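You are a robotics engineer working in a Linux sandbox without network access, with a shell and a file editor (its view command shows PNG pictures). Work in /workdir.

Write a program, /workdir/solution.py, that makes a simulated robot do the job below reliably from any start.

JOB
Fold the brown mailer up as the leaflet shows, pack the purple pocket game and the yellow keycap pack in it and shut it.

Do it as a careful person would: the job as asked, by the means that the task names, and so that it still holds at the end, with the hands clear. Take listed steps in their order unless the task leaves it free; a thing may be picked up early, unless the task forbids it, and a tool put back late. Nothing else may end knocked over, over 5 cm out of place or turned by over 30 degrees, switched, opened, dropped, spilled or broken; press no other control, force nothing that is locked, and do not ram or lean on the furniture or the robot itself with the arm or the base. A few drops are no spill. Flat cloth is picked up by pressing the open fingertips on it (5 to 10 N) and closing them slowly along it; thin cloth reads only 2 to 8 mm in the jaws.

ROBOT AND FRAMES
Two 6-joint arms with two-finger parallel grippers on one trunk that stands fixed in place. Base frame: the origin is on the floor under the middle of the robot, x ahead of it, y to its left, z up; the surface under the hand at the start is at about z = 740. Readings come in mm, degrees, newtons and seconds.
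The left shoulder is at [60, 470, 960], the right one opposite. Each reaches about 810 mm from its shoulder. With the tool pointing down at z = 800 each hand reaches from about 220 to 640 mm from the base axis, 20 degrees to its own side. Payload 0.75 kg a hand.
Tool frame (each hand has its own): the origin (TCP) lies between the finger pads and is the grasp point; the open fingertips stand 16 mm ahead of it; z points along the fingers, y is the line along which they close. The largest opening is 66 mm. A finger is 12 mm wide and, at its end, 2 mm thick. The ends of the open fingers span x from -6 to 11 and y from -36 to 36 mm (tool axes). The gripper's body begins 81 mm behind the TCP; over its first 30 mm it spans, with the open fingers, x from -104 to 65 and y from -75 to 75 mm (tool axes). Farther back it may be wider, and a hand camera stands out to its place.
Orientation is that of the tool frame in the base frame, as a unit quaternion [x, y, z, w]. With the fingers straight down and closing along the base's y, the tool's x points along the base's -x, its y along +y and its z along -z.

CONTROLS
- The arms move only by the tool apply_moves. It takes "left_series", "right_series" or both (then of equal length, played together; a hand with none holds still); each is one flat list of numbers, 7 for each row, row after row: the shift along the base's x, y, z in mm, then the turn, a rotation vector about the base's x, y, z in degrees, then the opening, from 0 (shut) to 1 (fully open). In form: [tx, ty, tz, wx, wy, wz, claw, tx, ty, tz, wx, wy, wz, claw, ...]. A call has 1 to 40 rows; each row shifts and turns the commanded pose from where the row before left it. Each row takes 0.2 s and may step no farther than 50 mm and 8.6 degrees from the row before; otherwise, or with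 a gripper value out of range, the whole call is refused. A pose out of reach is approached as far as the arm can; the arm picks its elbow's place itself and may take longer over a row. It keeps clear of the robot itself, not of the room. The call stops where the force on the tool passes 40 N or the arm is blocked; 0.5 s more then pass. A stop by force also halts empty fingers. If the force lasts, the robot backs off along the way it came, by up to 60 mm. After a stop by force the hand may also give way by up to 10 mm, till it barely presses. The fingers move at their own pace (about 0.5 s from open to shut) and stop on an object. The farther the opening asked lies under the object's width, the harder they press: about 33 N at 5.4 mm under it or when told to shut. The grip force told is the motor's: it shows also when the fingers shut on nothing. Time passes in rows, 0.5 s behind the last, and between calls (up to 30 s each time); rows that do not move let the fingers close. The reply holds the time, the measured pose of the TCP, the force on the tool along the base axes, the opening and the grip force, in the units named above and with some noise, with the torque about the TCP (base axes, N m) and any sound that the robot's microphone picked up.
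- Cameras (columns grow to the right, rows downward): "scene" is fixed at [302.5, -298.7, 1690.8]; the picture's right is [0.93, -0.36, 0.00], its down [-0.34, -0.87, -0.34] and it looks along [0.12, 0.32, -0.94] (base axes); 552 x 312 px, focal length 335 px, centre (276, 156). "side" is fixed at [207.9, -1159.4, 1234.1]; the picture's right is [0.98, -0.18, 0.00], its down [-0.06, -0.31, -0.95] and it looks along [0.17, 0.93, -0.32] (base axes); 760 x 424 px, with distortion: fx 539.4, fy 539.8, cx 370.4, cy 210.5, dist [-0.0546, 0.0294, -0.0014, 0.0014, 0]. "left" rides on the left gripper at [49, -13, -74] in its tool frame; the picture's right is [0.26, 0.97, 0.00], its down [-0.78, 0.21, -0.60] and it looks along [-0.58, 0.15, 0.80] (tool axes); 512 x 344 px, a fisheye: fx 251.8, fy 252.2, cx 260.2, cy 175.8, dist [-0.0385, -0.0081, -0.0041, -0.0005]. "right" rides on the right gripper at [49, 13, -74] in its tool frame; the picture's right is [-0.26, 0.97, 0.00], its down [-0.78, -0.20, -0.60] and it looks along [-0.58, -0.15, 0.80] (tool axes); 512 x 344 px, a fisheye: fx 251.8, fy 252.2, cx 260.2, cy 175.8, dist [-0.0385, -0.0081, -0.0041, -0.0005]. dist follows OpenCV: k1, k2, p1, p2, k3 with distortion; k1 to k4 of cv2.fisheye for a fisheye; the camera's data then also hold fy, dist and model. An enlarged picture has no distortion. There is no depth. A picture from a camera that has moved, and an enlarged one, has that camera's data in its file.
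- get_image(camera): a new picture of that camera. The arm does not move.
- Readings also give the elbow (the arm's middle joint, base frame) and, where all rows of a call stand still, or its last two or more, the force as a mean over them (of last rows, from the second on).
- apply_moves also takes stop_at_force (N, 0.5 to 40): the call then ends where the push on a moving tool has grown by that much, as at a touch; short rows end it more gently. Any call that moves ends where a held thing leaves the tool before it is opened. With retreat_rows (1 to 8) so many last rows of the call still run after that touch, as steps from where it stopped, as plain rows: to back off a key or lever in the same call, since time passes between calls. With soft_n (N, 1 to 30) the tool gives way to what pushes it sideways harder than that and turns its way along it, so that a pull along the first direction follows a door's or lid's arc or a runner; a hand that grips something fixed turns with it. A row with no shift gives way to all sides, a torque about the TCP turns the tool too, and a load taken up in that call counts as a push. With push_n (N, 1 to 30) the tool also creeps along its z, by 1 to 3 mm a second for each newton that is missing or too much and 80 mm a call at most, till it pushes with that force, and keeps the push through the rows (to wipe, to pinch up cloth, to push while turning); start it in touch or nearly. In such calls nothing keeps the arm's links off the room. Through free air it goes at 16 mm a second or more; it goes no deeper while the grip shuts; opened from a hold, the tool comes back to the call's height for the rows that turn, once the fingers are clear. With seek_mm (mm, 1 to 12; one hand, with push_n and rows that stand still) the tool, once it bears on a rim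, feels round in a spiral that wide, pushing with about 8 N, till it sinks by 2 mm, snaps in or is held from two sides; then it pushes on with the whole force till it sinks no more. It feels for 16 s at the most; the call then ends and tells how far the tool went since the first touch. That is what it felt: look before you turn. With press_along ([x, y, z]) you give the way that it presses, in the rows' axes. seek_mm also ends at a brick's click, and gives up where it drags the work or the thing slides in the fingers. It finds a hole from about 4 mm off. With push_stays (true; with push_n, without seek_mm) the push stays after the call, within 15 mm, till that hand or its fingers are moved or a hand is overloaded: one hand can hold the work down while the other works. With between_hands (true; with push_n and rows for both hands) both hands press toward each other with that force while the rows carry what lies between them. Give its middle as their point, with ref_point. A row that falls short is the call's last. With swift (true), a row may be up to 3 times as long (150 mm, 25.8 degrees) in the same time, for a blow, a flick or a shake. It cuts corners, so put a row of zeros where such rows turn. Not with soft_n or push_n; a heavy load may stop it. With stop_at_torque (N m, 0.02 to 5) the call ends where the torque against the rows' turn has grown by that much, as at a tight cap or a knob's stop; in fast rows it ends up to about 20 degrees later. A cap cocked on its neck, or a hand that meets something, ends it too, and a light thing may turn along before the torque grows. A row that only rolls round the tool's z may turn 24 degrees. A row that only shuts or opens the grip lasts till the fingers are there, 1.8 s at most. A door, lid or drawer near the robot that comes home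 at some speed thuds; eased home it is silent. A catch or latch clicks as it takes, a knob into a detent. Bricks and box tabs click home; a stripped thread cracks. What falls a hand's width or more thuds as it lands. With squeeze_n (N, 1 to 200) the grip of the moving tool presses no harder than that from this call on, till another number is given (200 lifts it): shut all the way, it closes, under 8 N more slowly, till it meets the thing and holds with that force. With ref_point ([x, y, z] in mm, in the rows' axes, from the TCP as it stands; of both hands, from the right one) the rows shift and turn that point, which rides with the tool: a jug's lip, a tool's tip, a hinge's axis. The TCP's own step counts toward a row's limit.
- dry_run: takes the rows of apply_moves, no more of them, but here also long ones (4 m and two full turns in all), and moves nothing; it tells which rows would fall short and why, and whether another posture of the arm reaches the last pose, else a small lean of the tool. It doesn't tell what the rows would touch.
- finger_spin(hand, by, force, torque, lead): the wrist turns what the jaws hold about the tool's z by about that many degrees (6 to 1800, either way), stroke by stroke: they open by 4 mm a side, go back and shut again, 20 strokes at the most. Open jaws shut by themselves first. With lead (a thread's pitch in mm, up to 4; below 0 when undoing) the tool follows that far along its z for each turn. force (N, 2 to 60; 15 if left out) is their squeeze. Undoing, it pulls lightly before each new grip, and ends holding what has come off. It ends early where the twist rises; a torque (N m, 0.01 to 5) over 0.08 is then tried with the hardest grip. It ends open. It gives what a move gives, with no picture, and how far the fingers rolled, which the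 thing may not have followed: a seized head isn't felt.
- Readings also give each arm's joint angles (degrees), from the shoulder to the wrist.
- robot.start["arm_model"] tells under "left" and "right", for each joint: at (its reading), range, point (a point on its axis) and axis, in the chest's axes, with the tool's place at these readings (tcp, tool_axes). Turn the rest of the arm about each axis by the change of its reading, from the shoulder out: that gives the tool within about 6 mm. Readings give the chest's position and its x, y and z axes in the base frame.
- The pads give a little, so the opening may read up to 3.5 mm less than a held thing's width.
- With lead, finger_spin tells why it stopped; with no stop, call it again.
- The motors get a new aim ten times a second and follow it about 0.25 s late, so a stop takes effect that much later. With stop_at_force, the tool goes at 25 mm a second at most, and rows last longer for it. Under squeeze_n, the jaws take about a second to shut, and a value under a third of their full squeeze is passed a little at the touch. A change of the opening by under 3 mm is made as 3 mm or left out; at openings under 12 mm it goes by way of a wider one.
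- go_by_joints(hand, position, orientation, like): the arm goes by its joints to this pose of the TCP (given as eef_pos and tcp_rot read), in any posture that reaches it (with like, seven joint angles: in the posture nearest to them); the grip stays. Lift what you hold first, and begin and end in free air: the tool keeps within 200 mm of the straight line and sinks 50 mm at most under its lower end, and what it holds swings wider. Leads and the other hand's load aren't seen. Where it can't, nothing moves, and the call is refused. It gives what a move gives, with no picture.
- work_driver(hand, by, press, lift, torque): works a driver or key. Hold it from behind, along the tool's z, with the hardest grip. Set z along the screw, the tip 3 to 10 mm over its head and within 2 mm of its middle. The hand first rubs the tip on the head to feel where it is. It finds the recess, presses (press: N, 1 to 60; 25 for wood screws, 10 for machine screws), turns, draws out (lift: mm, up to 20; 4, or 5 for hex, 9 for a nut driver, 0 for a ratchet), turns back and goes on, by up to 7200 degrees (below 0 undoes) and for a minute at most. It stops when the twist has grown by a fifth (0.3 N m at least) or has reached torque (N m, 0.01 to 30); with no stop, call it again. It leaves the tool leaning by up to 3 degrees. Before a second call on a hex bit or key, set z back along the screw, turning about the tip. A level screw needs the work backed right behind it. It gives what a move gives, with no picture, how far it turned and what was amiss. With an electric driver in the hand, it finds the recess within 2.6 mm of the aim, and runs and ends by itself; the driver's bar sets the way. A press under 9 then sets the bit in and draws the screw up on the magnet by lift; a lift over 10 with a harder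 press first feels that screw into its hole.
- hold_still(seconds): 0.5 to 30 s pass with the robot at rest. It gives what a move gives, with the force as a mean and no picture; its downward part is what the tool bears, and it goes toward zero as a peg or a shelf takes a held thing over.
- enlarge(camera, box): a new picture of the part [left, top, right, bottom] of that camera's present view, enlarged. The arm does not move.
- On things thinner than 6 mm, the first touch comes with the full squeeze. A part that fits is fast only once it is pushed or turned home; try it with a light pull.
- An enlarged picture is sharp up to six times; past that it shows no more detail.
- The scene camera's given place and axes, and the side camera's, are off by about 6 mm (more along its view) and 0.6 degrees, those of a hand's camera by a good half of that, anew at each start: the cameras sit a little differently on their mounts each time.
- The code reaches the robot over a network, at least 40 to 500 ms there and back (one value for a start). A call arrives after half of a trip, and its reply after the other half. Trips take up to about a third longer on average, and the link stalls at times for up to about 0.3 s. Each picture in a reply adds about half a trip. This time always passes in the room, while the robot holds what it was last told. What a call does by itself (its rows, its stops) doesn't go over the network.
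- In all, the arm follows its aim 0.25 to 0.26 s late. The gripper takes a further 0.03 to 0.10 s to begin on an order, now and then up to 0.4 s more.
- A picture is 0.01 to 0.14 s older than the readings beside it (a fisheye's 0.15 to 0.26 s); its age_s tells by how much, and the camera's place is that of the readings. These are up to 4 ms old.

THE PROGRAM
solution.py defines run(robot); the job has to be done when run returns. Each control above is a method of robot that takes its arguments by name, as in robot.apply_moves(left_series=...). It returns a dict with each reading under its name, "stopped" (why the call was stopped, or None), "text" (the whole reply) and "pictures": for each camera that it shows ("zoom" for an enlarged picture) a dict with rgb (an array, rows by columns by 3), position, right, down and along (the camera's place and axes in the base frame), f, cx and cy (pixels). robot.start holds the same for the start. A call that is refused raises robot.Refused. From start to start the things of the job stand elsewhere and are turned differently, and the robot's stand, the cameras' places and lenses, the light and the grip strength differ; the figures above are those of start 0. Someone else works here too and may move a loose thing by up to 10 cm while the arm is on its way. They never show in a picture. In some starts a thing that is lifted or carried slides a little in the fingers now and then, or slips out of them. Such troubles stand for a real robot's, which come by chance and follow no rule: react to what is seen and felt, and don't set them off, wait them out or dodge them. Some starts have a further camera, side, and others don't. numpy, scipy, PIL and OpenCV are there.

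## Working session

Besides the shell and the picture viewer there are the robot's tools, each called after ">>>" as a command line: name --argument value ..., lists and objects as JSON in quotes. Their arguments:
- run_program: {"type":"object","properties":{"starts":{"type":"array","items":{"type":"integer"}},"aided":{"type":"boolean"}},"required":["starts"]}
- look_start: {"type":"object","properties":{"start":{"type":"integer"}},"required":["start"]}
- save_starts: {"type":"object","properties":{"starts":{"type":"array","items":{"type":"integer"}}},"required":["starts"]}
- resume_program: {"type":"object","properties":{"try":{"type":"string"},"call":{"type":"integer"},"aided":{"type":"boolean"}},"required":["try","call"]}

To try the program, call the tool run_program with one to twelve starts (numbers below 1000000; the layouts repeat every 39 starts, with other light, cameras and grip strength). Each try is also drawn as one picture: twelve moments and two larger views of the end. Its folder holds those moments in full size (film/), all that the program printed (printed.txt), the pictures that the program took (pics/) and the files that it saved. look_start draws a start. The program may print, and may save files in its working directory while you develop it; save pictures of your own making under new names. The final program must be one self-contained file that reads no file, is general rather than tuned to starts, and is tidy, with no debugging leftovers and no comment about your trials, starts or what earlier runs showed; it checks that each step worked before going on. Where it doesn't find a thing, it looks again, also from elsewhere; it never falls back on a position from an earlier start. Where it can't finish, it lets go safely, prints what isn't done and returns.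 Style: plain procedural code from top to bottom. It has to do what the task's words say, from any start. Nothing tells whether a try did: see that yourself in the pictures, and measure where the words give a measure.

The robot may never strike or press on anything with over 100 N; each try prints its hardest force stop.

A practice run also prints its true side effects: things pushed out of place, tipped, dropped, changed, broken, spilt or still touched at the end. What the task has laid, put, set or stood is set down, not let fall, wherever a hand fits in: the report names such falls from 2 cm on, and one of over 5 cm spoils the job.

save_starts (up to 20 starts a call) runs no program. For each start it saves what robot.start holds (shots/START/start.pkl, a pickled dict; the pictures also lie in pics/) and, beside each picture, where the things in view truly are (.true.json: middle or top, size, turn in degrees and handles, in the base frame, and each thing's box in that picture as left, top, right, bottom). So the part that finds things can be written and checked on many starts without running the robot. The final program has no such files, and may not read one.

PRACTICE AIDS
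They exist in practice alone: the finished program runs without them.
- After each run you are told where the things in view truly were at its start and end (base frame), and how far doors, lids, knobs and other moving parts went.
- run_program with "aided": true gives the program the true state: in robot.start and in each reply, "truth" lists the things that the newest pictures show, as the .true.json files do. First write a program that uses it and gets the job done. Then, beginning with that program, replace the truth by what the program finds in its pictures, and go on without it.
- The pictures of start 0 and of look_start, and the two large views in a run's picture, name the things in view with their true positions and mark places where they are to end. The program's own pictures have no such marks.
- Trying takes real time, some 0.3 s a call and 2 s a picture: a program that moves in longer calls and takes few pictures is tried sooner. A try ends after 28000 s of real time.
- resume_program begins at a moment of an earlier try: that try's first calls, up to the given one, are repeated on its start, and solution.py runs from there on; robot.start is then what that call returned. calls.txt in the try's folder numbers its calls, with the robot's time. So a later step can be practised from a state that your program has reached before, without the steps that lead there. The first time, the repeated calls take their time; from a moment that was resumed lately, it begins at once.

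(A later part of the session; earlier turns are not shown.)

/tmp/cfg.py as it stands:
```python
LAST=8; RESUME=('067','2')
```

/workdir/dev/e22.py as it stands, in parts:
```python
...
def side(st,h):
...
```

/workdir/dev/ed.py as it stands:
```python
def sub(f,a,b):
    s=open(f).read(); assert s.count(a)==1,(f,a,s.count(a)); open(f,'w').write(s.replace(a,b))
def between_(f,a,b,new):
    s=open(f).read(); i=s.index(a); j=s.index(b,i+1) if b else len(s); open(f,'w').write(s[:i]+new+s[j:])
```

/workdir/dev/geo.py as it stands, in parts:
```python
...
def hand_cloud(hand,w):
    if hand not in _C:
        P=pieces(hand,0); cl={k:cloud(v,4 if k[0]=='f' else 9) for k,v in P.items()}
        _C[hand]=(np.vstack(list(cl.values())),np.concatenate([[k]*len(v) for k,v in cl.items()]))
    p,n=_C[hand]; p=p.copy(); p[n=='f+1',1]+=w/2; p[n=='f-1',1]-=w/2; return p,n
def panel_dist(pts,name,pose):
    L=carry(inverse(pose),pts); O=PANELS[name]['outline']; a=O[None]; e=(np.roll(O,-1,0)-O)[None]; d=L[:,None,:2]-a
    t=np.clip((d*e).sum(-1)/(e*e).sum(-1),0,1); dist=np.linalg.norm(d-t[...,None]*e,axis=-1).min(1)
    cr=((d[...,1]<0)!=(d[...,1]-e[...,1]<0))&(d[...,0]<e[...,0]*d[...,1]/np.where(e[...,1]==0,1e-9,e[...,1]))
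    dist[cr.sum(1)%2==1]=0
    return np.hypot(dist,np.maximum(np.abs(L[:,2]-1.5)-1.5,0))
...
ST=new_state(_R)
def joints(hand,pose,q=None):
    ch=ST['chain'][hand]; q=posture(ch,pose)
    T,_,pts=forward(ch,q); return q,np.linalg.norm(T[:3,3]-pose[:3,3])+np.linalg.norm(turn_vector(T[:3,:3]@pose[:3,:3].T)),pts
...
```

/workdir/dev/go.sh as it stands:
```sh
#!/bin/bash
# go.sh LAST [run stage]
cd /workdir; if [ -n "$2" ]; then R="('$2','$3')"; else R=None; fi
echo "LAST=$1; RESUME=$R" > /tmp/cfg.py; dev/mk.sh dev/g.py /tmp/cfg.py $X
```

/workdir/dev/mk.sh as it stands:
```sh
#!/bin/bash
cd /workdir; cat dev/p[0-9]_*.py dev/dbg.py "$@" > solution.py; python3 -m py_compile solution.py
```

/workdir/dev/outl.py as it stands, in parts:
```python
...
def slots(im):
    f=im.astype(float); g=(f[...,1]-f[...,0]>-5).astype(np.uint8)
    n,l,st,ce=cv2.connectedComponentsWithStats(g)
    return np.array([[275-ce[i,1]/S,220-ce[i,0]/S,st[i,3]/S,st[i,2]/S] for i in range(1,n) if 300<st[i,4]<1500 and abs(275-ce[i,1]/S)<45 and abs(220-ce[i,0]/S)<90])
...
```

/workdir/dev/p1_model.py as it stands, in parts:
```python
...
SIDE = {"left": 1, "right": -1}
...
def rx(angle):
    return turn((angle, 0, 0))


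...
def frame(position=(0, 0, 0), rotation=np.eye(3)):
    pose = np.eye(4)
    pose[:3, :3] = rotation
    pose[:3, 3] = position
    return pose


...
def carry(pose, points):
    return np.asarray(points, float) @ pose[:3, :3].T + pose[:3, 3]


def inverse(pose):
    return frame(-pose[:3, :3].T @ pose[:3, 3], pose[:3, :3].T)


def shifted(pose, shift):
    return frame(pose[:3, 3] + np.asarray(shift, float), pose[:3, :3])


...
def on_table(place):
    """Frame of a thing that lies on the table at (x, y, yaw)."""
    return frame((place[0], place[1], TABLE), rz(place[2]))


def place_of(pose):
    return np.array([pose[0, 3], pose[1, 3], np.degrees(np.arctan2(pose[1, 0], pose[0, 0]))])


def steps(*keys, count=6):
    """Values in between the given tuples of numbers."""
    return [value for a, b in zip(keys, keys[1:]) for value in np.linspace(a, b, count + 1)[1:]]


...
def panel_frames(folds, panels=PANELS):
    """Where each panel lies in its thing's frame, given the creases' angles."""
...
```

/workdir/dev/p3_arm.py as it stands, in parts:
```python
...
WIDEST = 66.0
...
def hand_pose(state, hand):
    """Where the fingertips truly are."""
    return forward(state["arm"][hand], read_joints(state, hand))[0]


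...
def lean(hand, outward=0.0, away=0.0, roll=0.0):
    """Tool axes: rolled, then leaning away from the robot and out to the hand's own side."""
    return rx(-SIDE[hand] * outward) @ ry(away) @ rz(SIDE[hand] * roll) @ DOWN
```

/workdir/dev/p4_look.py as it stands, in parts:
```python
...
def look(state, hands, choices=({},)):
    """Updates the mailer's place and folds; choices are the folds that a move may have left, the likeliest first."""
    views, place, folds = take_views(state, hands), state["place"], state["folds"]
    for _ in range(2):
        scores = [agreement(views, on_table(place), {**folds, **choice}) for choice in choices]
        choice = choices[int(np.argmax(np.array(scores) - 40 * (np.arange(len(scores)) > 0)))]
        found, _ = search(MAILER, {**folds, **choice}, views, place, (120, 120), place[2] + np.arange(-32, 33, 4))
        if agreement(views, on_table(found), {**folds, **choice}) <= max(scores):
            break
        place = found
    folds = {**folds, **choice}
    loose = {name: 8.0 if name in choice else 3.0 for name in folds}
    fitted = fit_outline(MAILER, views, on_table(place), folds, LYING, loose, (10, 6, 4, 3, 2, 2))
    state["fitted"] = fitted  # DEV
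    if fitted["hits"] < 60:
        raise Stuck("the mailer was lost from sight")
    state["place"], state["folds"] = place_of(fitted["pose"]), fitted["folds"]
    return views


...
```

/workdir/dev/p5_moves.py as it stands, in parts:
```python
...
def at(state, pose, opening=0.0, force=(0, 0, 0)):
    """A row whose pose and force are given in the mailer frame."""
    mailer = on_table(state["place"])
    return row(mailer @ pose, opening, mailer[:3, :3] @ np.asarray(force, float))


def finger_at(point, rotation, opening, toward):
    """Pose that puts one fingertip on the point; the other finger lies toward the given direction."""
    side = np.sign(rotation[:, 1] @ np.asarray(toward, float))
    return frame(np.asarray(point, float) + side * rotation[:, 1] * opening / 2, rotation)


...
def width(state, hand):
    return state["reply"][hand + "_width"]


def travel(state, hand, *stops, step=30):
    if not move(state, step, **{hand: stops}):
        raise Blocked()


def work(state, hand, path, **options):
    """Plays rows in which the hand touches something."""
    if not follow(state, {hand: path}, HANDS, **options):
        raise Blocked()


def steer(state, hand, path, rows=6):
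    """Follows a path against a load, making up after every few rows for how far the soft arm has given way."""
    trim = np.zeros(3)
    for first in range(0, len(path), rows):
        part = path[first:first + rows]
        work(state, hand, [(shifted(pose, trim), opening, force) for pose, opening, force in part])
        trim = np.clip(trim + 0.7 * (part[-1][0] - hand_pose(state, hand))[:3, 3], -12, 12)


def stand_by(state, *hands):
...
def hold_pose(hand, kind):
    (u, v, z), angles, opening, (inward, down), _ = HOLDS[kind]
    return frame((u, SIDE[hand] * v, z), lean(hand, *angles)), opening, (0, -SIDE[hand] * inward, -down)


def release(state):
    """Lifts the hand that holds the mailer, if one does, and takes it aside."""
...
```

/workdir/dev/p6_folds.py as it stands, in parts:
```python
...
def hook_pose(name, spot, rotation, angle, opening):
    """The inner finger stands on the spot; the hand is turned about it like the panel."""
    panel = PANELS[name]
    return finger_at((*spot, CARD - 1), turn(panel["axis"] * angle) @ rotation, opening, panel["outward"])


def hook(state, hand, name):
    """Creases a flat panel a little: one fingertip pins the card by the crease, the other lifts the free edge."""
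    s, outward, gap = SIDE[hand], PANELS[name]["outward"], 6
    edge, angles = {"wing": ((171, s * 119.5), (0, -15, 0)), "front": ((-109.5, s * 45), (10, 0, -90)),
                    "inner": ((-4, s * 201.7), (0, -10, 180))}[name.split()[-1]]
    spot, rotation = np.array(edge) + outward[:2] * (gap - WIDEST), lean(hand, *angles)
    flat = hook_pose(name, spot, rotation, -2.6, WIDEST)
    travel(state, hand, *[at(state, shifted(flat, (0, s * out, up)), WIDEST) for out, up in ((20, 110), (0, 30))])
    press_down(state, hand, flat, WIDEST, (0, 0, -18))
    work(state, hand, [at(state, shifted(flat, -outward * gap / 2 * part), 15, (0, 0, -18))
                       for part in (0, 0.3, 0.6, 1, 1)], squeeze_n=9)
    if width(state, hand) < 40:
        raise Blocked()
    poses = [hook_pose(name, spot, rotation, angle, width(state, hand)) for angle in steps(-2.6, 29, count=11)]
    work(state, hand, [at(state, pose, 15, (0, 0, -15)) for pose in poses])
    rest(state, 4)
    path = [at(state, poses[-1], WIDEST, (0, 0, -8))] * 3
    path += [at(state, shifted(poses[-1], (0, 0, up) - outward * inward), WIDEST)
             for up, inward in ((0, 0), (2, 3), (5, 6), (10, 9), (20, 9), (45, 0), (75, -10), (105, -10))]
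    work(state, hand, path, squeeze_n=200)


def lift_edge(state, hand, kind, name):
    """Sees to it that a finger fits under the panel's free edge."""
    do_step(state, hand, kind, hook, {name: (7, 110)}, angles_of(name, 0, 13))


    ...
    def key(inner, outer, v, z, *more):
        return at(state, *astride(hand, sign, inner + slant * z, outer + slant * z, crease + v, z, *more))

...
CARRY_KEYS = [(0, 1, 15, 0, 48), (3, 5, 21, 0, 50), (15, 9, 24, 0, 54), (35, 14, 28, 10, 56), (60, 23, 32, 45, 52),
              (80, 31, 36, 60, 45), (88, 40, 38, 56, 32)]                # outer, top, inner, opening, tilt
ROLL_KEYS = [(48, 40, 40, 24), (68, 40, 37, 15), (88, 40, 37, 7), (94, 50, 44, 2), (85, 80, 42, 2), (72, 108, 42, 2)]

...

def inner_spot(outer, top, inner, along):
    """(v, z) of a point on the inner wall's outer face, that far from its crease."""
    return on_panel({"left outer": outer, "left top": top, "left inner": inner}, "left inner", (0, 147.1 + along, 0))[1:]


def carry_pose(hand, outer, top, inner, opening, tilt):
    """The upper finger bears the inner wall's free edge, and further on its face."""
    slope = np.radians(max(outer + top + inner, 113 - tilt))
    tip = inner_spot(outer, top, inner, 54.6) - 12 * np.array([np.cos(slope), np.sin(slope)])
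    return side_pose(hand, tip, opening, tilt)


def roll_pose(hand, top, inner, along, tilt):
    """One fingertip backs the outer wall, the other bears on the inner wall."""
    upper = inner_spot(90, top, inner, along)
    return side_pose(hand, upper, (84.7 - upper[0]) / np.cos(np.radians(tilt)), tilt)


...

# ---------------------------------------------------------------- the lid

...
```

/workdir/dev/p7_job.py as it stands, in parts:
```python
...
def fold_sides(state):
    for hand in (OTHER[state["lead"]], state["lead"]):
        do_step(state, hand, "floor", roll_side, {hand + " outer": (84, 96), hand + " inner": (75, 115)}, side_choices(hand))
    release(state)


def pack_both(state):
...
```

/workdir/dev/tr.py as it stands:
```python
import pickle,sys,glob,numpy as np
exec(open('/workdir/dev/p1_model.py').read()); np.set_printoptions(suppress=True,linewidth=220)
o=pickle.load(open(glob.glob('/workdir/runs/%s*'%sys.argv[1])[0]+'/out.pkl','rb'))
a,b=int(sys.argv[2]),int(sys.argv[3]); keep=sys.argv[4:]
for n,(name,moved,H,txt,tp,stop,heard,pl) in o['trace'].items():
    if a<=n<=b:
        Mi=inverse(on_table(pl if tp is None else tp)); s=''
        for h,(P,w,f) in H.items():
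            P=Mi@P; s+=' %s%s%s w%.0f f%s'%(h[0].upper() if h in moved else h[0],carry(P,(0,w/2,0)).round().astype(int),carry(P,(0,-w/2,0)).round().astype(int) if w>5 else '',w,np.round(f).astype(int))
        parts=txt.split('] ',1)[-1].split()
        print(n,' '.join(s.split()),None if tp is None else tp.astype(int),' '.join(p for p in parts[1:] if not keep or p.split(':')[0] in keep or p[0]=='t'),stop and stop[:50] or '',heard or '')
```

```bash
cd /workdir/dev; python3 tr.py 069 115 120 F lt; python3 tr.py 069 218 226 F B lo lt li; python3 tr.py 069 246 266 F B ro rt ri rfe rbe; python3 lk.py 069 30,31
```

```text
115 l[-29 136 3][ 31 137 4] w60 f[ 2 -4 19] R[-116 -45 1][-50 -45 3] w66 f[ 3 6 12] [372  -8   0] t0 lt:2  
116 l[-29 136 3][ 31 137 4] w60 f[ 1 -5 19] R[-109 -46 1][-53 -46 3] w56 f[ 3 6 14] [372  -8   0] t0 lt:2  
117 l[-29 136 3][ 31 137 4] w60 f[ 0 -2 19] R[-100 -47 29][-51 -46 2] w55 f[ -8 -10 16] [372  -8   0] t0 F:30 lt:1  
118 l[-28 136 3][ 32 137 4] w60 f[ 0 -1 19] r[-100 -47 29][-51 -46 3] w55 f[-7 -8 14] [372  -8   0] t0 F:30 lt:1  
119 l[-28 143 3][ 32 146 4] w60 f[-2 -2 22] R[-105 -38 134][-48 -35 102] w66 f[3 3 0] [364 -18  -2] t0 F:12  
120 l[-29 144 3][ 31 147 3] w60 f[-2 -3 20] R[ -53 -236 173][ 11 -250 169] w66 f[-2 0 -1] [364 -18  -2] t0 F:12  
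220 L[ -5 213 11] w0 f[-1 1 -1] r[ -3 -127 4][ -3 -67 2] w60 f[ 3 2 16] [384  -1  -2] t0 F:84 B:88 lt:2 li:9  
221 L[ 1 90 48][ 1 42 78] w56 f[-1 1 1] r[ -3 -126 4][ -3 -67 2] w60 f[ 2 1 17] [384  -2  -2] t0 lo:90 lt:44 li:26  
222 L[ 5 85 24][ 5 77 25] w9 f[0 0 2] r[ -3 -126 4][ -3 -67 2] w60 f[ 1 0 17] [384  -2  -2] t0 F:84 lo:89 lt:70 li:109  
223 L[ 6 85 25][ 6 76 25] w9 f[-2 2 18] r[ -3 -127 4][ -3 -68 1] w60 f[ 1 0 17] [384  -2  -2] t0 F:84 lo:89 lt:71 li:108  
224 L[ 6 85 23][ 6 76 23] w9 f[ 2 -2 23] r[ -3 -127 4][ -3 -68 1] w60 f[ 2 1 17] [384  -2  -2] t0 F:87 lo:89 lt:81 li:99  click, click
225 L[ 5 95 103][ 5 71 103] w24 f[-1 2 -1] r[ -4 -127 4][ -4 -67 1] w60 f[ 1 0 18] [384  -2  -2] t0 lo:89 lt:80 li:98  
226 L[-25 270 168][-88 251 172] w66 f[ 1 -2 0] r[ -4 -127 4][ -4 -67 1] w60 f[ 2 1 17] [384  -2  -2] t0 F:88 B:88 lo:89 li:98  
246 l[-3 70 3][ -3 130 5] w60 f[ 2 -2 17] R[ -77 -251 172][ -13 -267 167] w66 f[2 1 0] [384  -1  -1] t0 F:88 B:88 rfe:93 rbe:93  
250 l[-3 70 2][ -3 130 4] w60 f[ 2 -2 16] R[ -4 -210 12] w0 f[1 0 1] [384  -1  -1] t0 F:88 B:88 ri:12  
251 l[-3 69 2][ -3 129 4] w60 f[ 2 0 17] R[ 1 -39 77][ 0 -87 47] w57 f[4 1 1] [384   0  -1] t0 rfe:93 rbe:93 ro:90 rt:38 ri:33  
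252 l[-3 70 2][ -3 130 4] w60 f[ 0 0 19] R[ 7 -65 26][ 7 -83 25] w18 f[2 4 2] [384   0  -1] t0 F:88 rfe:89 rbe:89 ro:88 rt:83 ri:83  
253 l[-3 70 2][ -3 130 4] w60 f[ 1 0 16] R[ 7 -65 25][ 7 -82 24] w17 f[ 1 4 18] [384   0  -1] t0 F:88 rfe:89 rbe:89 ro:88 rt:82 ri:84  
254 l[-3 70 2][ -3 130 4] w60 f[ 1 0 18] R[ 6 -65 25][ 6 -83 24] w17 f[ 5 2 20] [384   0  -1] t0 F:88 rfe:89 rbe:89 ro:88 rt:82 ri:85  
255 l[-3 70 2][ -3 130 4] w60 f[ 1 -1 17] R[ 6 -65 24][ 6 -82 23] w17 f[ 7 9 24] [384   0  -1] t0 F:88 rfe:89 rbe:89 ro:88 rt:81 ri:85  
256 l[-3 69 2][ -3 129 4] w60 f[ 1 -1 17] R[ 4 -67 102][ 4 -91 101] w24 f[ 1 2 -1] [384   0  -1] t0 rfe:88 rbe:88 ro:50 rt:51 ri:49  
257 l[-3 69 2][ -3 129 4] w60 f[ 1 0 18] R[ -77 -253 172][ -13 -268 167] w66 f[ 1 1 -1] [384   0  -1] t0 F:88 B:88 rfe:88 rbe:88 ri:49  
261 l[-3 69 2][ -3 129 4] w60 f[ 0 0 17] R[ -1 -210 15] w0 f[ 0 1 -1] [384   0  -1] t0 F:88 B:88 rfe:88 ro:50 rt:51 ri:49  
262 l[-3 69 2][ -3 129 4] w60 f[ 1 1 17] R[ 4 -35 90][ 5 -81 60] w55 f[-1 -2 8] [384   0  -1] t0 rfe:125 rbe:125 ro:73 rt:79 ri:32  
263 l[-3 69 2][ -3 129 4] w60 f[-1 0 17] R[ 13 -57 60] w0 f[-3 2 23] [384   0  -1] t0 rfe:93 rbe:133 ro:83 rt:60 ri:52  
264 l[-3 70 2][ -3 129 5] w60 f[0 0 4] R[ 12 -56 61] w0 f[-1 -4 0] [384   0  -1] t0 rfe:93 rbe:103 ro:74 rt:60 ri:56 stopped in row 3 (right hand): the force on the to 
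265 l[-3 70 2][ -3 130 4] w60 f[ 0 -2 1] R[-27 -57 163][-26 -71 161] w14 f[-1 -2 -2] [384  -1  -1] t0 F:88 B:90 ri:48  
266 l[-3 70 3][ -3 130 5] w60 f[0 0 1] R[ -75 -254 169][ -11 -270 165] w66 f[2 0 0] [384  -1  -1] t0 F:88 B:90 rfe:91 rbe:93 ri:48  
{'right outer': 90, 'right top': 81, 'right inner': 98} [0, 0, 0]
{'right outer': 0, 'right top': 0, 'right inner': 0} [-4393, 68, -16109]
{'right outer': 0, 'right top': 1, 'right inner': 13} [-4418, 121, -14767]
{'right outer': 20, 'right top': 5, 'right inner': 15} [-3529, -271, -7270]
{'right outer': 40, 'right top': 15, 'right inner': 20} [736, -349, -1126]
{'right outer': 55, 'right top': 35, 'right inner': 30} [3805, -58, 252]
{'right outer': 60, 'right top': 55, 'right inner': 55} [3377, 304, 307]
{'right outer': 80, 'right top': 60, 'right inner': 60} [1154, 216, 98]
{'right outer': 90, 'right top': 81, 'right inner': 98} [0, 0, 0]
{'right outer': 0, 'right top': 0, 'right inner': 0} [-4451, 52, -16288]
{'right outer': 0, 'right top': 1, 'right inner': 13} [-4485, 114, -14876]
{'right outer': 20, 'right top': 5, 'right inner': 15} [-3535, -254, -7208]
{'right outer': 40, 'right top': 15, 'right inner': 20} [708, -273, -1090]
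{'right outer': 55, 'right top': 35, 'right inner': 30} [3843, -45, 266]
{'right outer': 60, 'right top': 55, 'right inner': 55} [3364, 289, 297]
{'right outer': 80, 'right top': 60, 'right inner': 60} [1225, 191, 89]
```

View /workdir/dev/m.png

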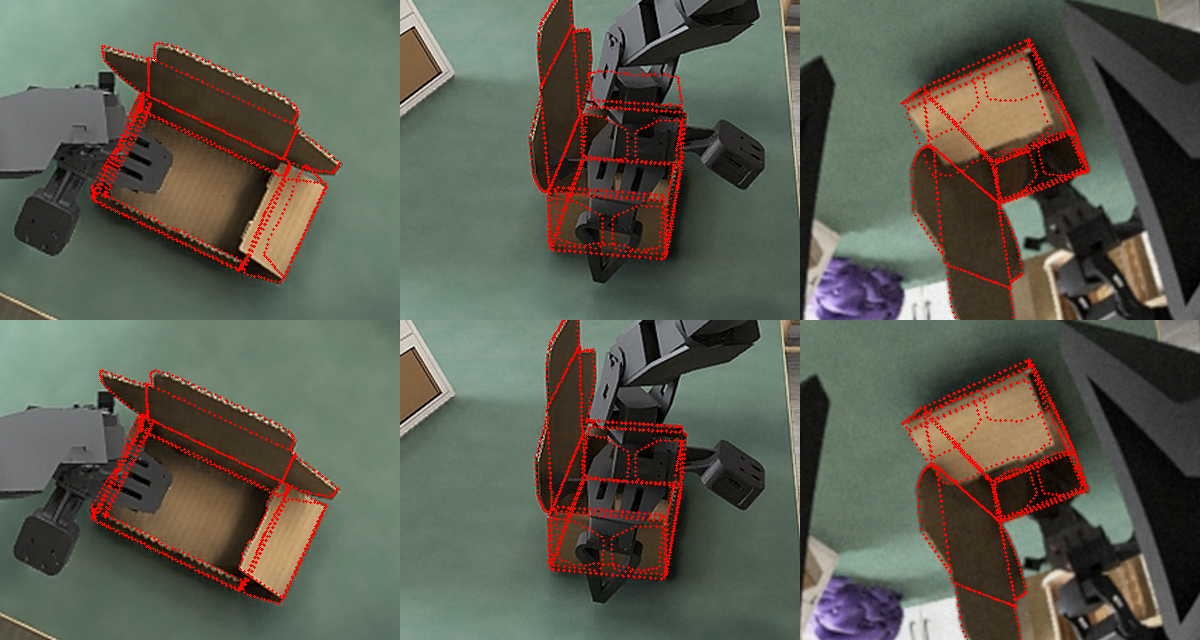

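```bash
cd /workdir/dev; export OMP_NUM_THREADS=1; cat > t2.py <<'E'
exec(open('/workdir/dev/geo.py').read())
h='right'; s=-1; M=on_table((380,0,0)); o='left'
F={'back':88,'front':88,'right wing':5}; fr=panel_frames(F)
HP=M@hold_pose(o,'floor')[0]; tree=cKDTree(carry(HP,hand_cloud(o,60)[0]))
for roll,aw,u in ((0,-30,5),(0,-30,12),(0,-36,14),(0,-24,5),(180,-14,0),(180,-10,-4),(180,-18,4)):
  for tilt,up,w in ((2,(75,12),10),(2,(50,16),35),(15,(40,45),46),(32,(40,77),56),(54,(175,40),0),(48,(196,4),0)):
    if roll==0 and tilt>2: continue
    R=lean(h,tilt,aw if tilt<20 else aw/2,roll); P=finger_at((u,s*up[0],up[1]),R,w,rx(-s*tilt)@(0,s,0))
    p,n=hand_cloud(h,w); far=p[:,2]<-22; p=carry(P,p); out=[]
    for k in ('right wing','lid','flap','front'):
        d=panel_dist(p[far],k,fr[k]); dep=carry(inverse(fr[k]),p[far])[:,2]; ins=(d<=np.abs(dep-1.5)+.1)&(dep<1.5)&(dep>-40)
        if d.min()<12: out.append('%s %s %d%s'%(k,n[far][d.argmin()],d.min(),' in%d'%(3-dep[ins].min()) if ins.any() and k!='front' else ''))
    q,e,_=joints(h,M@P); pw=carry(M,p)
    print(roll,aw,u,tilt,out,'hands',round(tree.query(pw)[0].min()),'minx',round(pw[pw[:,2]<845,0].min()),'z',round(p[far,2].min()),q.round()[3:],round(e))
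print(ST['chain'][h]['range'].round().tolist())
E
python3 t2.py
```

```text
0 -30 5 2 ['right wing house 8', 'lid house 5', 'flap house 0 in2', 'front f+1 0'] hands 28 minx 276 z 24 [-47.  35.  98.] 0
0 -30 5 2 ['right wing house 9', 'lid house 6', 'flap house 0 in2', 'front f+1 2'] hands 15 minx 276 z 27 [-45.  37.  96.] 0
0 -30 12 2 ['right wing house 3', 'lid house 0', 'flap house 0 in9', 'front f+1 3'] hands 28 minx 283 z 24 [-46.  35.  97.] 0
0 -30 12 2 ['right wing house 4', 'lid house 1', 'flap house 0 in9', 'front f+1 6'] hands 15 minx 283 z 27 [-44.  37.  95.] 0
0 -36 14 2 ['flap house 5', 'front f+1 0'] hands 28 minx 279 z 22 [-59.  36. 110.] 0
0 -36 14 2 ['flap house 5', 'front f+1 0'] hands 15 minx 279 z 25 [-56.  38. 107.] 0
0 -24 5 2 ['right wing house 0 in9', 'lid house 0 in17', 'flap house 0 in20', 'front f+1 6'] hands 28 minx 283 z 26 [-34.  36.  84.] 0
0 -24 5 2 ['right wing house 0 in8', 'lid house 0 in14', 'flap house 0 in19', 'front f+1 9'] hands 15 minx 283 z 30 [-32.  38.  83.] 0
180 -14 0 2 ['right wing cam 9'] hands 28 minx 223 z 31 [ -16.   41. -114.] 0
180 -14 0 2 ['right wing cam 10'] hands 15 minx 224 z 34 [ -15.   44. -114.] 0
180 -14 0 15 ['right wing cam 9'] hands 45 minx 250 z 50 [  -5.   29. -121.] 0
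180 -14 0 32 ['right wing cam 0 in2'] hands 60 minx 340 z 61 [  45.   24. -171.] 0
180 -14 0 54 [] hands 200 minx 232 z 34 [104.  46. 111.] 0
180 -14 0 48 [] hands 232 minx 231 z 10 [103.  41. 108.] 0
180 -10 -4 2 ['right wing cam 6'] hands 28 minx 228 z 32 [ -10.   44. -119.] 0
180 -10 -4 2 ['right wing cam 7', 'lid cam 9'] hands 15 minx 233 z 35 [ -10.   46. -119.] 0
180 -10 -4 15 ['right wing cam 6'] hands 47 minx 331 z 51 [   2.   33. -129.] 0
180 -10 -4 32 ['right wing cam 0 in1'] hands 60 minx 338 z 61 [  45.   26. -171.] 0
180 -10 -4 54 [] hands 200 minx 234 z 35 [101.  47. 113.] 0
180 -10 -4 48 [] hands 232 minx 233 z 11 [100.  42. 111.] 0
180 -18 4 2 [] hands 28 minx 217 z 30 [ -22.   39. -107.] 0
180 -18 4 2 [] hands 15 minx 219 z 33 [ -22.   41. -108.] 0
180 -18 4 15 [] hands 43 minx 225 z 49 [ -14.   26. -112.] 0
180 -18 4 32 ['right wing cam 2'] hands 59 minx 340 z 60 [  44.   21. -171.] 0
180 -18 4 54 [] hands 200 minx 231 z 34 [108.  45. 108.] 0
180 -18 4 48 [] hands 232 minx 231 z 10 [107.  41. 105.] 0
[[-175.0, 175.0], [-104.0, 70.0], [2.0, 178.0], [-175.0, 175.0], [-105.0, 126.0], [-175.0, 175.0]]
```

```bash
cd /workdir/dev; python3 - <<'E'
from ed import *
sub('p4_look.py','''    state["place"], state["folds"] = place_of(fitted["pose"]), fitted["folds"]
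''','''    state["place"] = place_of(fitted["pose"])
    state["folds"].update({name: fitted["folds"][name] for name in choice})
''')
between_('p6_folds.py','''    path = [at(state, poses[-1], WIDEST, (0, 0, -8))] * 3''','def lift_edge','''    poses = [hook_pose(name, spot, rotation, angle, WIDEST) for angle in steps(29, 29, -2.6, count=4)]
    path = [at(state, pose, WIDEST, (0, 0, -6)) for pose in poses]
    path += [at(state, shifted(flat, (0, 0, up)), WIDEST) for up in (0, 3, 8, 20, 45, 75, 105)]
    work(state, hand, path, squeeze_n=200)


''')
between_('p6_folds.py','ROLL_KEYS = ','def inner_spot','''ROLL_KEYS = [(90, 48, 40, 40, 24), (90, 68, 40, 40, 16), (90, 88, 40, 44, 11), (90, 94, 50, 49, 9), (90, 85, 80, 49, 7),
             (90, 72, 108, 49, 5.5)]                                     # outer, top, inner, way along it, tilt
AGAIN_KEYS = [(50, 50, 50, 40, 60), (70, 52, 50, 40, 40), (90, 58, 50, 42, 18)]


def side_pose(hand, upper, opening, tilt):
    """The upper, later inner, fingertip stands at (v, z) of the hand's own side."""
    s = SIDE[hand]
    rotation = lean(hand, tilt, np.interp(tilt, (11, 18, 30), (-30, -22, -8)))
    point = (np.interp(tilt, (9, 18), (11, -1)), s * upper[0], upper[1])
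    return finger_at(point, rotation, opening, rx(-s * tilt) @ (0, s, 0)), opening


''')
between_('p6_folds.py','def roll_pose','# ---------------------------------------------------------------- the lid','''def roll_pose(hand, outer, top, inner, along, tilt, loose=0):
    """One fingertip backs the outer wall, the other bears on the inner wall."""
    upper = inner_spot(outer, top, inner, along)
    normal = np.array([np.sin(np.radians(outer)), -np.cos(np.radians(outer))])
    opening = (((83.2, 1.5) - upper) @ normal + 1.5) / np.sin(np.radians(outer + tilt))
    return side_pose(hand, upper, opening, tilt)[0], opening + loose


def raise_side(state, hand):
    """Gets the fingers under the inner wall's edge and carries it up and over, with the outer wall between them."""
    lift_edge(state, hand, "floor", hand + " inner")
    travel(state, hand, at(state, *side_pose(hand, (215, 70), 0, 46)), at(state, *side_pose(hand, (212, 12), 0, 46)))
    poses = [side_pose(hand, key[:2], 0, key[2]) for key in steps((212, 12, 46), (207, 5, 47), (196, 4, 48), count=3)]
    poses += [carry_pose(hand, *key) for key in steps(*CARRY_KEYS[:4], count=4) + steps(*CARRY_KEYS[3:], count=5)]
    work(state, hand, [at(state, *pose) for pose in poses])
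    return [ROLL_KEYS[0]] + steps(*ROLL_KEYS, count=4)


def retake_side(state, hand):
    """Sets the jaws about a side that has sprung back half rolled."""
    pose, _ = roll_pose(hand, *AGAIN_KEYS[0])
    travel(state, hand, *[at(state, pose @ frame((0, 0, -back)), WIDEST) for back in (90, 45)])
    work(state, hand, [at(state, pose @ frame((0, 0, -back)), WIDEST) for back in (30, 15, 5, 0)])
    return steps(*AGAIN_KEYS, *ROLL_KEYS[2:], count=4)


def roll_side(state, hand, name):
    """Raises the outer wall, rolls its top and the inner wall over the ears, and presses the tabs into their slots."""
    keys = retake_side(state, hand) if state["folds"].get(hand + " top", 0) > 42 else raise_side(state, hand)
    trim = steer(state, hand, [at(state, *roll_pose(hand, *key)) for key in keys[:-3]], 4)
    shut = shifted(roll_pose(hand, *keys[-1])[0], trim * (0, 0, 1))
    work(state, hand, [at(state, shifted(pose, trim * (0, 0, 1)), opening)
                       for pose, opening in (roll_pose(hand, *key) for key in keys[-3:])] + [at(state, shut)] * 3)
    for force in (14, 22, 28):
        if state["reply"].get("heard") and width(state, hand) < 11.5:
            break
        work(state, hand, [at(state, shifted(shut, (0, 0, -3)), 0, (0, 0, -force * part)) for part in (0.6, 0.8, 1, 1)])
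    path = [at(state, shut)] + [at(state, shifted(shut, (0, 0, up)), 24) for up in (0, 0, 8, 25, 45, 65, 90)]
    work(state, hand, path)


def side_choices(hand):
    names = [hand + " " + name for name in ("outer", "top", "inner")]
    return [dict(zip(names, angles)) for angles in
            ((90, 81, 98), (0, 0, 0), (0, 1, 13), (20, 5, 15), (45, 20, 20), (50, 50, 50), (80, 60, 60))]


''')
sub('p5_moves.py','''[:3, 3], -12, 12)
''','''[:3, 3], -12, 12)
    return trim
''')
sub('p7_job.py','''side_choices(hand))
    release(state)
''','''side_choices(hand))
    release(state)
    state["folds"].update({"front": 89, "back": 89})
''')
E
sed -i 's/, loose=0):/):/; s/opening + loose/opening/' p6_folds.py
./go.sh 5 067 2
```

```text
(no output)
```

>>> resume_program --try "067_start20" --call 104 --aided true

```text
start 20: the program ran to its end; ended at 665 s after 176 calls; force stops 0; side effects: none; picture: runs/070_start20/film.png
truly, at the start (base frame, mm): brown mailer middle [316.0, -14.0, 741.0], turned -88.0 degrees; purple pocket game middle [437.0, 232.0, 748.0], turned 35.0 degrees; brown mailer inside top [320.0, -14.0, 743.0], turned -88.0 degrees; yellow keycap pack middle [402.0, -379.0, 748.0], turned -41.0 degrees; brown mailer left outer wall middle [313.0, 98.0, 741.0], turned to -0.0 degrees (shut 90.0, open 0.0); brown mailer left wall top middle [312.0, 130.0, 741.0], turned to 0.0 degrees (shut 90.0, open 0.0); brown mailer left inner wall middle [311.0, 161.0, 741.0], turned to 0.0 degrees (shut 90.0, open 0.0); brown mailer left back ear middle [392.0, 91.0, 741.0], turned to 0.0 degrees (shut 90.0, open 0.0); brown mailer right inner wall middle [321.0, -189.0, 741.0], turned to 0.0 degrees (shut 90.0, open 0.0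); brown mailer left front ear middle [233.0, 86.0, 741.0], turned to -0.0 degrees (shut 90.0, open 0.0); brown mailer right wall top middle [320.0, -158.0, 741.0], turned to 0.0 degrees (shut 90.0, open 0.0); brown mailer right back ear middle [399.0, -115.0, 741.0], turned to 0.0 degrees (shut 90.0, open 0.0); brown mailer back wall middle [397.0, -12.0, 741.0], turned to -0.0 degrees (shut 90.0, open 0.0); brown mailer left lid wing middle [474.0, 83.0, 741.0], turned to 0.0 degrees (shut 90.0, open 0.0); brown mailer right outer wall middle [319.0, -126.0, 741.0], turned to -0.0 degrees (shut 90.0, open 0.0); brown mailer right lid wing middle [480.0, -102.0, 741.0], turned to 0.0 degrees (shut 90.0, open 0.0)
truly, at the end (base frame, mm): brown mailer middle [387.0, -4.0, 741.0], turned -92.0 degrees; purple pocket game middle [424.0, 422.0, 748.0], turned -90.0 degrees; brown mailer inside top [391.0, -4.0, 743.0], turned -92.0 degrees; yellow keycap pack middle [382.0, -427.0, 748.0], turned 90.0 degrees; brown mailer right lid wing middle [436.0, -98.0, 850.0], turned to 6.7 degrees (shut 90.0, open 0.0); brown mailer left lid wing middle [444.0, 87.0, 850.0], turned to 1.0 degrees (shut 90.0, open 0.0); brown mailer right wall top middle [385.0, -84.0, 799.0], turned to 80.7 degrees (shut 90.0, open 0.0); brown mailer left wall top middle [390.0, 76.0, 799.0], turned to 80.5 degrees (shut 90.0, open 0.0); brown mailer right front ear middle [355.0, -83.0, 769.0], turned to 89.5 degrees (shut 90.0, open 0.0); brown mailer right outer wall middle [385.0, -88.0, 770.0], turned to 89.6 degrees (shut 90.0, open 0.0); brown mailer left front ear middle [360.0, 77.0, 769.0], turned to 89.5 degrees (shut 90.0, open 0.0); brown mailer right inner wall middle [385.0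, -80.0, 772.0], turned to 98.5 degrees (shut 90.0, open 0.0); brown mailer left outer wall middle [390.0, 79.0, 770.0], turned to 89.6 degrees (shut 90.0, open 0.0); brown mailer left inner wall middle [390.0, 72.0, 772.0], turned to 98.7 degrees (shut 90.0, open 0.0); brown mailer right back ear middle [415.0, -85.0, 769.0], turned to 89.5 degrees (shut 90.0, open 0.0); brown mailer left back ear middle [420.0, 75.0, 769.0], turned to 89.5 degrees (shut 90.0, open 0.0)
truly, parts that move: brown mailer left outer wall turns from 90 (shut) to 0 (open) degrees: -0 at the start, -0.2 to 90.5 on the way, 89.6 at the end; brown mailer left wall top turns from 90 (shut) to 0 (open) degrees: 0 at the start, -0.5 to 98.4 on the way, 80.5 at the end; brown mailer left inner wall turns from 90 (shut) to 0 (open) degrees: 0 at the start, 0 to 108.6 on the way, 98.7 at the end; brown mailer left back ear turns from 90 (shut) to 0 (open) degrees: 0 at the start, -33 to 157.8 on the way, 89.5 at the end; brown mailer right inner wall turns from 90 (shut) to 0 (open) degrees: 0 at the start, 0 to 109.4 on the way, 98.5 at the end; brown mailer left front ear turns from 90 (shut) to 0 (open) degrees: -0 at the start, -28.6 to 161.4 on the way, 89.5 at the end; brown mailer right wall top turns from 90 (shut) to 0 (open) degrees: 0 at the start, -0.4 to 98.9 on the way, 80.7 at the end; brown mailer right back ear turns from 90 (shut) to 0 (open) degrees: 0 at the start, -33 to 161.1 on the way, 89.5 at the end
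  L9 [372  -6   0] h566 d[0.2 1.  0.2] t0 
  L10 [373  -6   0] h565 d[0.6 1.8 0.2] t0 
hook r front @113
  L11 [373  -5   0] h561 d[0.6 1.6 0.3] t0 FR 11/12
press_back r back @123
  L12 [372  -5   0] h559 d[-0.   1.8  0.1] t0 BA 88/87
slide l [383.   0.   0.]
  L13 [386   2   0] h543 d[ 0.4  1.  -0.3] t0 
press_front r front @135
  L14 [387   2   0] h621 d[ 0.8  1.4 -0.1] t0 lfe -8/-11 FR 84/86
CK 3 144 t 317.5
fold_in r right front ear @144
  L15 [387   2   0] h625 d[ 0.5  1.4 -0.1] t0 rfe 92/93
fold_in r right back ear @152
  L16 [385   2  -1] h639 d[0.7 1.2 0.5] t0 rbe 91/93
  L17 [384   2   0] h601 d[1.2 1.7 0.7] t0 
  L18 [384   2   0] h600 d[1.1 1.7 0.6] t0 
fold_in l left front ear @171
  L19 [385   1  -1] h612 d[0.9 1.3 0.4] t0 lfe 92/94
fold_in l left back ear @179
  L20 [384   1  -1] h675 d[0.5 1.2 0.4] t0 lbe 91/92
CK 4 187 t 438.6
  L21 [384   1  -1] h613 d[1.2 1.1 0.3] t0 
  L22 [384   1  -1] h633 d[1.2 1.1 0.3] t0 
roll_side l left outer @198
hook l left inner @198
  L23 [384   0  -1] h648 d[ 1.1  1.7 -0. ] t0 
   STOP 214 stopped in row 7 (left hand): the held thing left the tool; the commanded pose is now the 
   HEARD 218 click, click
  L24 [386  -2  -2] h532 d[0.7 2.4 0.6] t0 FR 84/88 li 98/98 lo 90/89
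  L25 [386  -1  -3] h677 d[0.5 2.1 0.3] t0 FR 84/88
  L26 [386  -1  -3] h595 d[0.5 1.9 0.3] t0 FR 84/88
roll_side r right outer @233
hook r right inner @233
  L27 [385   0  -2] h610 d[ 0.3  1.7 -0.3] t0 FR 84/88
   STOP 249 stopped in row 5 (right hand): the held thing left the tool; the commanded pose is now the
  L28 [386   0  -3] h568 d[0.9 2.8 0.5] t0 FR 84/88 ri 53/43
roll_side r right outer @260
   STOP 267 stopped in row 7 (right hand): the held thing left the tool; the commanded pose is now the
   HEARD 273 click, click
  L29 [388   0  -1] h560 d[1.2 1.7 0.6] t0 FR 84/89 ri 98/98 ro 89/89
CK 5 280 t 664.5
```

```bash
cd /workdir/dev; python3 tr.py 070 210 219 F B lo lt li; python3 tr.py 070 245 275 F B ro rt ri | sed 's/ l\[.*R/ R/'
```

```text
210 L[-1 90 47][ 0 42 77] w57 f[ 3 -2 1] r[ -2 -126 4][ -3 -67 1] w60 f[ 2 0 16] [384  -2  -2] t0 lo:90 lt:39 li:32  
211 L[-1 86 42][ 0 40 57] w49 f[ 1 -2 3] r[ -2 -126 4][ -3 -67 1] w60 f[ 0 1 16] [384  -2  -2] t0 F:87 lo:90 lt:67 li:33  
212 L[ 4 88 27][ 5 42 37] w46 f[-1 2 0] r[ -2 -125 4][ -3 -66 1] w60 f[ 1 0 18] [384  -3  -2] t0 F:87 B:87 lo:89 lt:97 li:28  
213 L[ 9 86 17][ 9 46 24] w41 f[ 0 -1 1] r[ -2 -125 5][ -3 -66 2] w60 f[ 0 -1 18] [384  -3  -2] t0 F:87 B:87 lo:90 lt:98 li:42  
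214 L[ 8 86 12][ 9 62 16] w24 f[-1 0 6] r[ 0 -125 5][ -2 -65 2] w60 f[-4 -2 3] [385  -4  -3] t0 F:87 B:87 lo:88 lt:96 li:64 stopped in row 7 (left hand): the held thing left  
215 L[ 9 86 12][ 9 62 16] w24 f[-1 3 6] R[ -1 -124 4][ -2 -65 2] w60 f[ 5 5 22] [385  -4  -3] t0 F:87 B:87 lo:88 lt:95 li:66  
216 L[ 9 86 13][ 9 64 16] w22 f[ 1 -2 6] r[ -1 -125 4][ -3 -65 1] w60 f[ 2 1 21] [385  -4  -3] t0 F:87 B:87 lo:88 lt:89 li:74  
217 L[ 9 86 14][ 9 75 15] w11 f[-3 2 9] r[ -1 -125 4][ -3 -65 1] w60 f[ 2 -1 19] [385  -4  -3] t0 F:87 B:87 lo:89 lt:69 li:108  
218 L[ 9 87 6][ 9 77 7] w10 f[ 5 -6 12] r[ -1 -125 4][ -3 -65 1] w60 f[ 2 0 20] [385  -4  -3] t0 F:87 B:87 lo:89 lt:80 li:100  click, click
219 L[ 7 96 91][ 7 73 93] w24 f[ 2 -4 -1] r[ -1 -125 5][ -3 -65 2] w60 f[ 2 0 20] [385  -4  -3] t0 lo:89 lt:80 li:98  
245 R[ 1 -38 76][ 1 -87 46] w57 f[-2 -4 2] [385  -2  -3] t0 ro:90 rt:38 ri:33  
246 R[ 2 -37 56][ 2 -83 41] w49 f[-3 -5 2] [385  -2  -3] t0 F:88 ro:90 rt:66 ri:36  
247 R[ 8 -39 38][ 9 -83 28] w45 f[-1 -2 1] [385  -2  -3] t0 F:88 ro:90 rt:92 ri:32  
248 R[ 12 -43 23][ 13 -83 17] w40 f[ 1 -6 1] [385  -2  -3] t0 F:88 B:88 ro:90 rt:98 ri:42  
249 R[ 12 -57 18][ 12 -82 15] w26 f[-1 -2 2] [386  -1  -2] t0 F:88 B:88 ro:90 rt:98 ri:59 stopped in row 5 (right hand): the held thing left 
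250 L[-4 72 2][ -4 131 5] w60 f[-2 2 22] R[ 12 -57 18][ 12 -83 14] w26 f[ 2 -2 7] [386  -1  -2] t0 F:88 B:88 ro:90 rt:98 ri:59  
251 R[ 12 -58 17][ 12 -82 14] w24 f[ 3 -1 8] [386  -1  -2] t0 F:88 B:88 ro:88 rt:97 ri:63  
252 R[ 12 -60 18][ 12 -82 15] w23 f[-2 0 11] [386  -1  -2] t0 F:88 B:88 ro:88 rt:92 ri:69  
253 R[ 13 -60 17][ 13 -83 14] w22 f[-1 -2 25] [386  -1  -2] t0 F:88 B:88 ro:88 rt:91 ri:70  
254 R[ 12 -61 17][ 12 -83 14] w22 f[ 1 4 30] [386  -1  -2] t0 F:88 B:88 ro:88 rt:90 ri:72  
255 R[ 12 -61 16][ 12 -83 13] w22 f[ 3 5 30] [386  -1  -2] t0 F:88 B:88 ro:88 rt:89 ri:73  
256 R[ 9 -66 90][ 9 -90 88] w24 f[-2 -2 -2] [385  -3  -3] t0 ro:51 rt:56 ri:43  
257 R[ -69 -255 169][ -5 -268 165] w66 f[ 0 -1 -1] [385  -3  -3] t0 F:88 B:88 ri:43  
261 R[ -7 -116 103][ -7 -149 46] w66 f[ 0 0 -1] [385  -3  -3] t0 ro:51 rt:56 ri:43  
262 R[ 3 -77 81][ 4 -110 24] w66 f[ 3 1 -1] [385  -3  -3] t0 ro:51 rt:56 ri:43  
263 R[ 0 -58 65][ 0 -96 33] w49 f[ 1 0 -2] [385  -3  -3] t0 F:88 ro:69 rt:59 ri:45  
264 R[ 2 -35 51][ 2 -82 36] w49 f[-3 -6 -1] [385  -3  -3] t0 F:88 ro:90 rt:62 ri:46  
265 R[ 11 -40 35][ 11 -82 27] w44 f[-1 -5 1] [385  -2  -3] t0 B:88 ro:90 rt:74 ri:56  
266 R[ 12 -45 21][ 11 -83 15] w39 f[ 0 -3 1] [386  -2  -2] t0 F:88 B:88 ro:87 rt:83 ri:63  
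267 R[ 11 -59 15][ 11 -86 11] w26 f[-1 0 -1] [386  -2  -2] t0 F:88 B:88 ro:88 rt:80 ri:81 stopped in row 7 (right hand): the held thing left 
268 L[-6 72 2][ -5 132 5] w59 f[ 0 2 22] R[ 9 -60 12][ 8 -83 9] w23 f[ 1 -2 1] [387  -2  -2] t0 F:88 B:88 ro:88 rt:85 ri:79  
269 R[ 9 -61 12][ 8 -82 9] w21 f[0 0 1] [387  -2  -2] t0 F:88 B:88 ro:88 rt:82 ri:84  
270 R[ 8 -73 11][ 8 -82 10] w9 f[ 1 3 -1] [387  -2  -2] t0 F:88 B:88 ro:89 rt:70 ri:109  
271 R[ 9 -73 10][ 9 -82 9] w9 f[-1 -2 15] [387  -2  -2] t0 F:88 B:88 ro:89 rt:72 ri:107  
272 R[ 9 -73 9][ 9 -82 8] w9 f[ 3 5 19] [387  -2  -2] t0 F:88 B:88 ro:89 rt:78 ri:102  
273 R[ 8 -73 8][ 8 -82 8] w9 f[ 5 8 24] [387  -2  -2] t0 F:88 B:88 ro:89 rt:80 ri:100  click, click
274 R[ 7 -66 97][ 7 -90 95] w24 f[ 0 1 -2] [387  -2  -2] t0 ro:89 rt:80 ri:98  
275 R[ -75 -252 169][ -10 -266 165] w66 f[ 0 -1 -1] [387  -2  -2] t0 F:89 B:89 ro:89 ri:98  
```

```bash
cd /workdir/dev; python3 - <<'E'
from ed import *
between_('p6_folds.py','ROLL_KEYS = ','AGAIN_KEYS','''ROLL_KEYS = [(90, 48, 40, 42, 24), (90, 68, 36, 44, 16), (90, 92, 34, 48, 11),       # outer, top, inner, way along it, tilt
             (90, 96, 44, 50, 9)]
''')
between_('p6_folds.py','''    trim = steer(state''','''    path = [at(state, shut)] +''','''    steer(state, hand, [at(state, *roll_pose(hand, *key)) for key in keys], 4)
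    jaws = inverse(on_table(state["place"])) @ hand_pose(state, hand)
    along = max(np.linalg.norm(carry(jaws, (0, side * width(state, hand) / 2, 0))[1:] * (SIDE[hand], 1) - (78, 58))
                * (SIDE[hand] * side * jaws[1, 1] < 0) for side in (-1, 1))
    keys = steps((90, 96, 44, along, 9), (90, 85, 80, along - 2, 7), (90, 72, 108, along - 2.5, 5.5), count=5)
    shut = roll_pose(hand, *keys[-1])[0]
    work(state, hand, [at(state, *roll_pose(hand, *key)) for key in keys] + [at(state, shut)] * 3)
    for force in (14, 22, 28):
        if state["reply"].get("heard") or width(state, hand) > 14:
            break
        work(state, hand, [at(state, shifted(shut, (0, 0, -3)), 0, (0, 0, -force * part)) for part in (0.6, 0.8, 1, 1)])
''')
sub('p6_folds.py','''    jaws = inverse(on_table(state["place"])) @ hand_pose(state, hand)
    along = max(np.linalg.norm(carry(jaws, (0, side * width(state, hand) / 2, 0))[1:] * (SIDE[hand], 1) - (78, 58))
                * (SIDE[hand] * side * jaws[1, 1] < 0) for side in (-1, 1))
''','''    jaws = inverse(on_table(state["place"])) @ hand_pose(state, hand)
    inner_tip = carry(jaws, (0, -SIDE[hand] * width(state, hand) / 2, 0))
    along = np.clip(np.linalg.norm(inner_tip[1:] - (SIDE[hand] * 78, 58)), 40, 51)
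''')
sub('p5_moves.py','''[:3, 3], -12, 12)
    return trim
''','''[:3, 3], -12, 12)
''')
E
./go.sh 8 070 4
```

```text
(no output)
```

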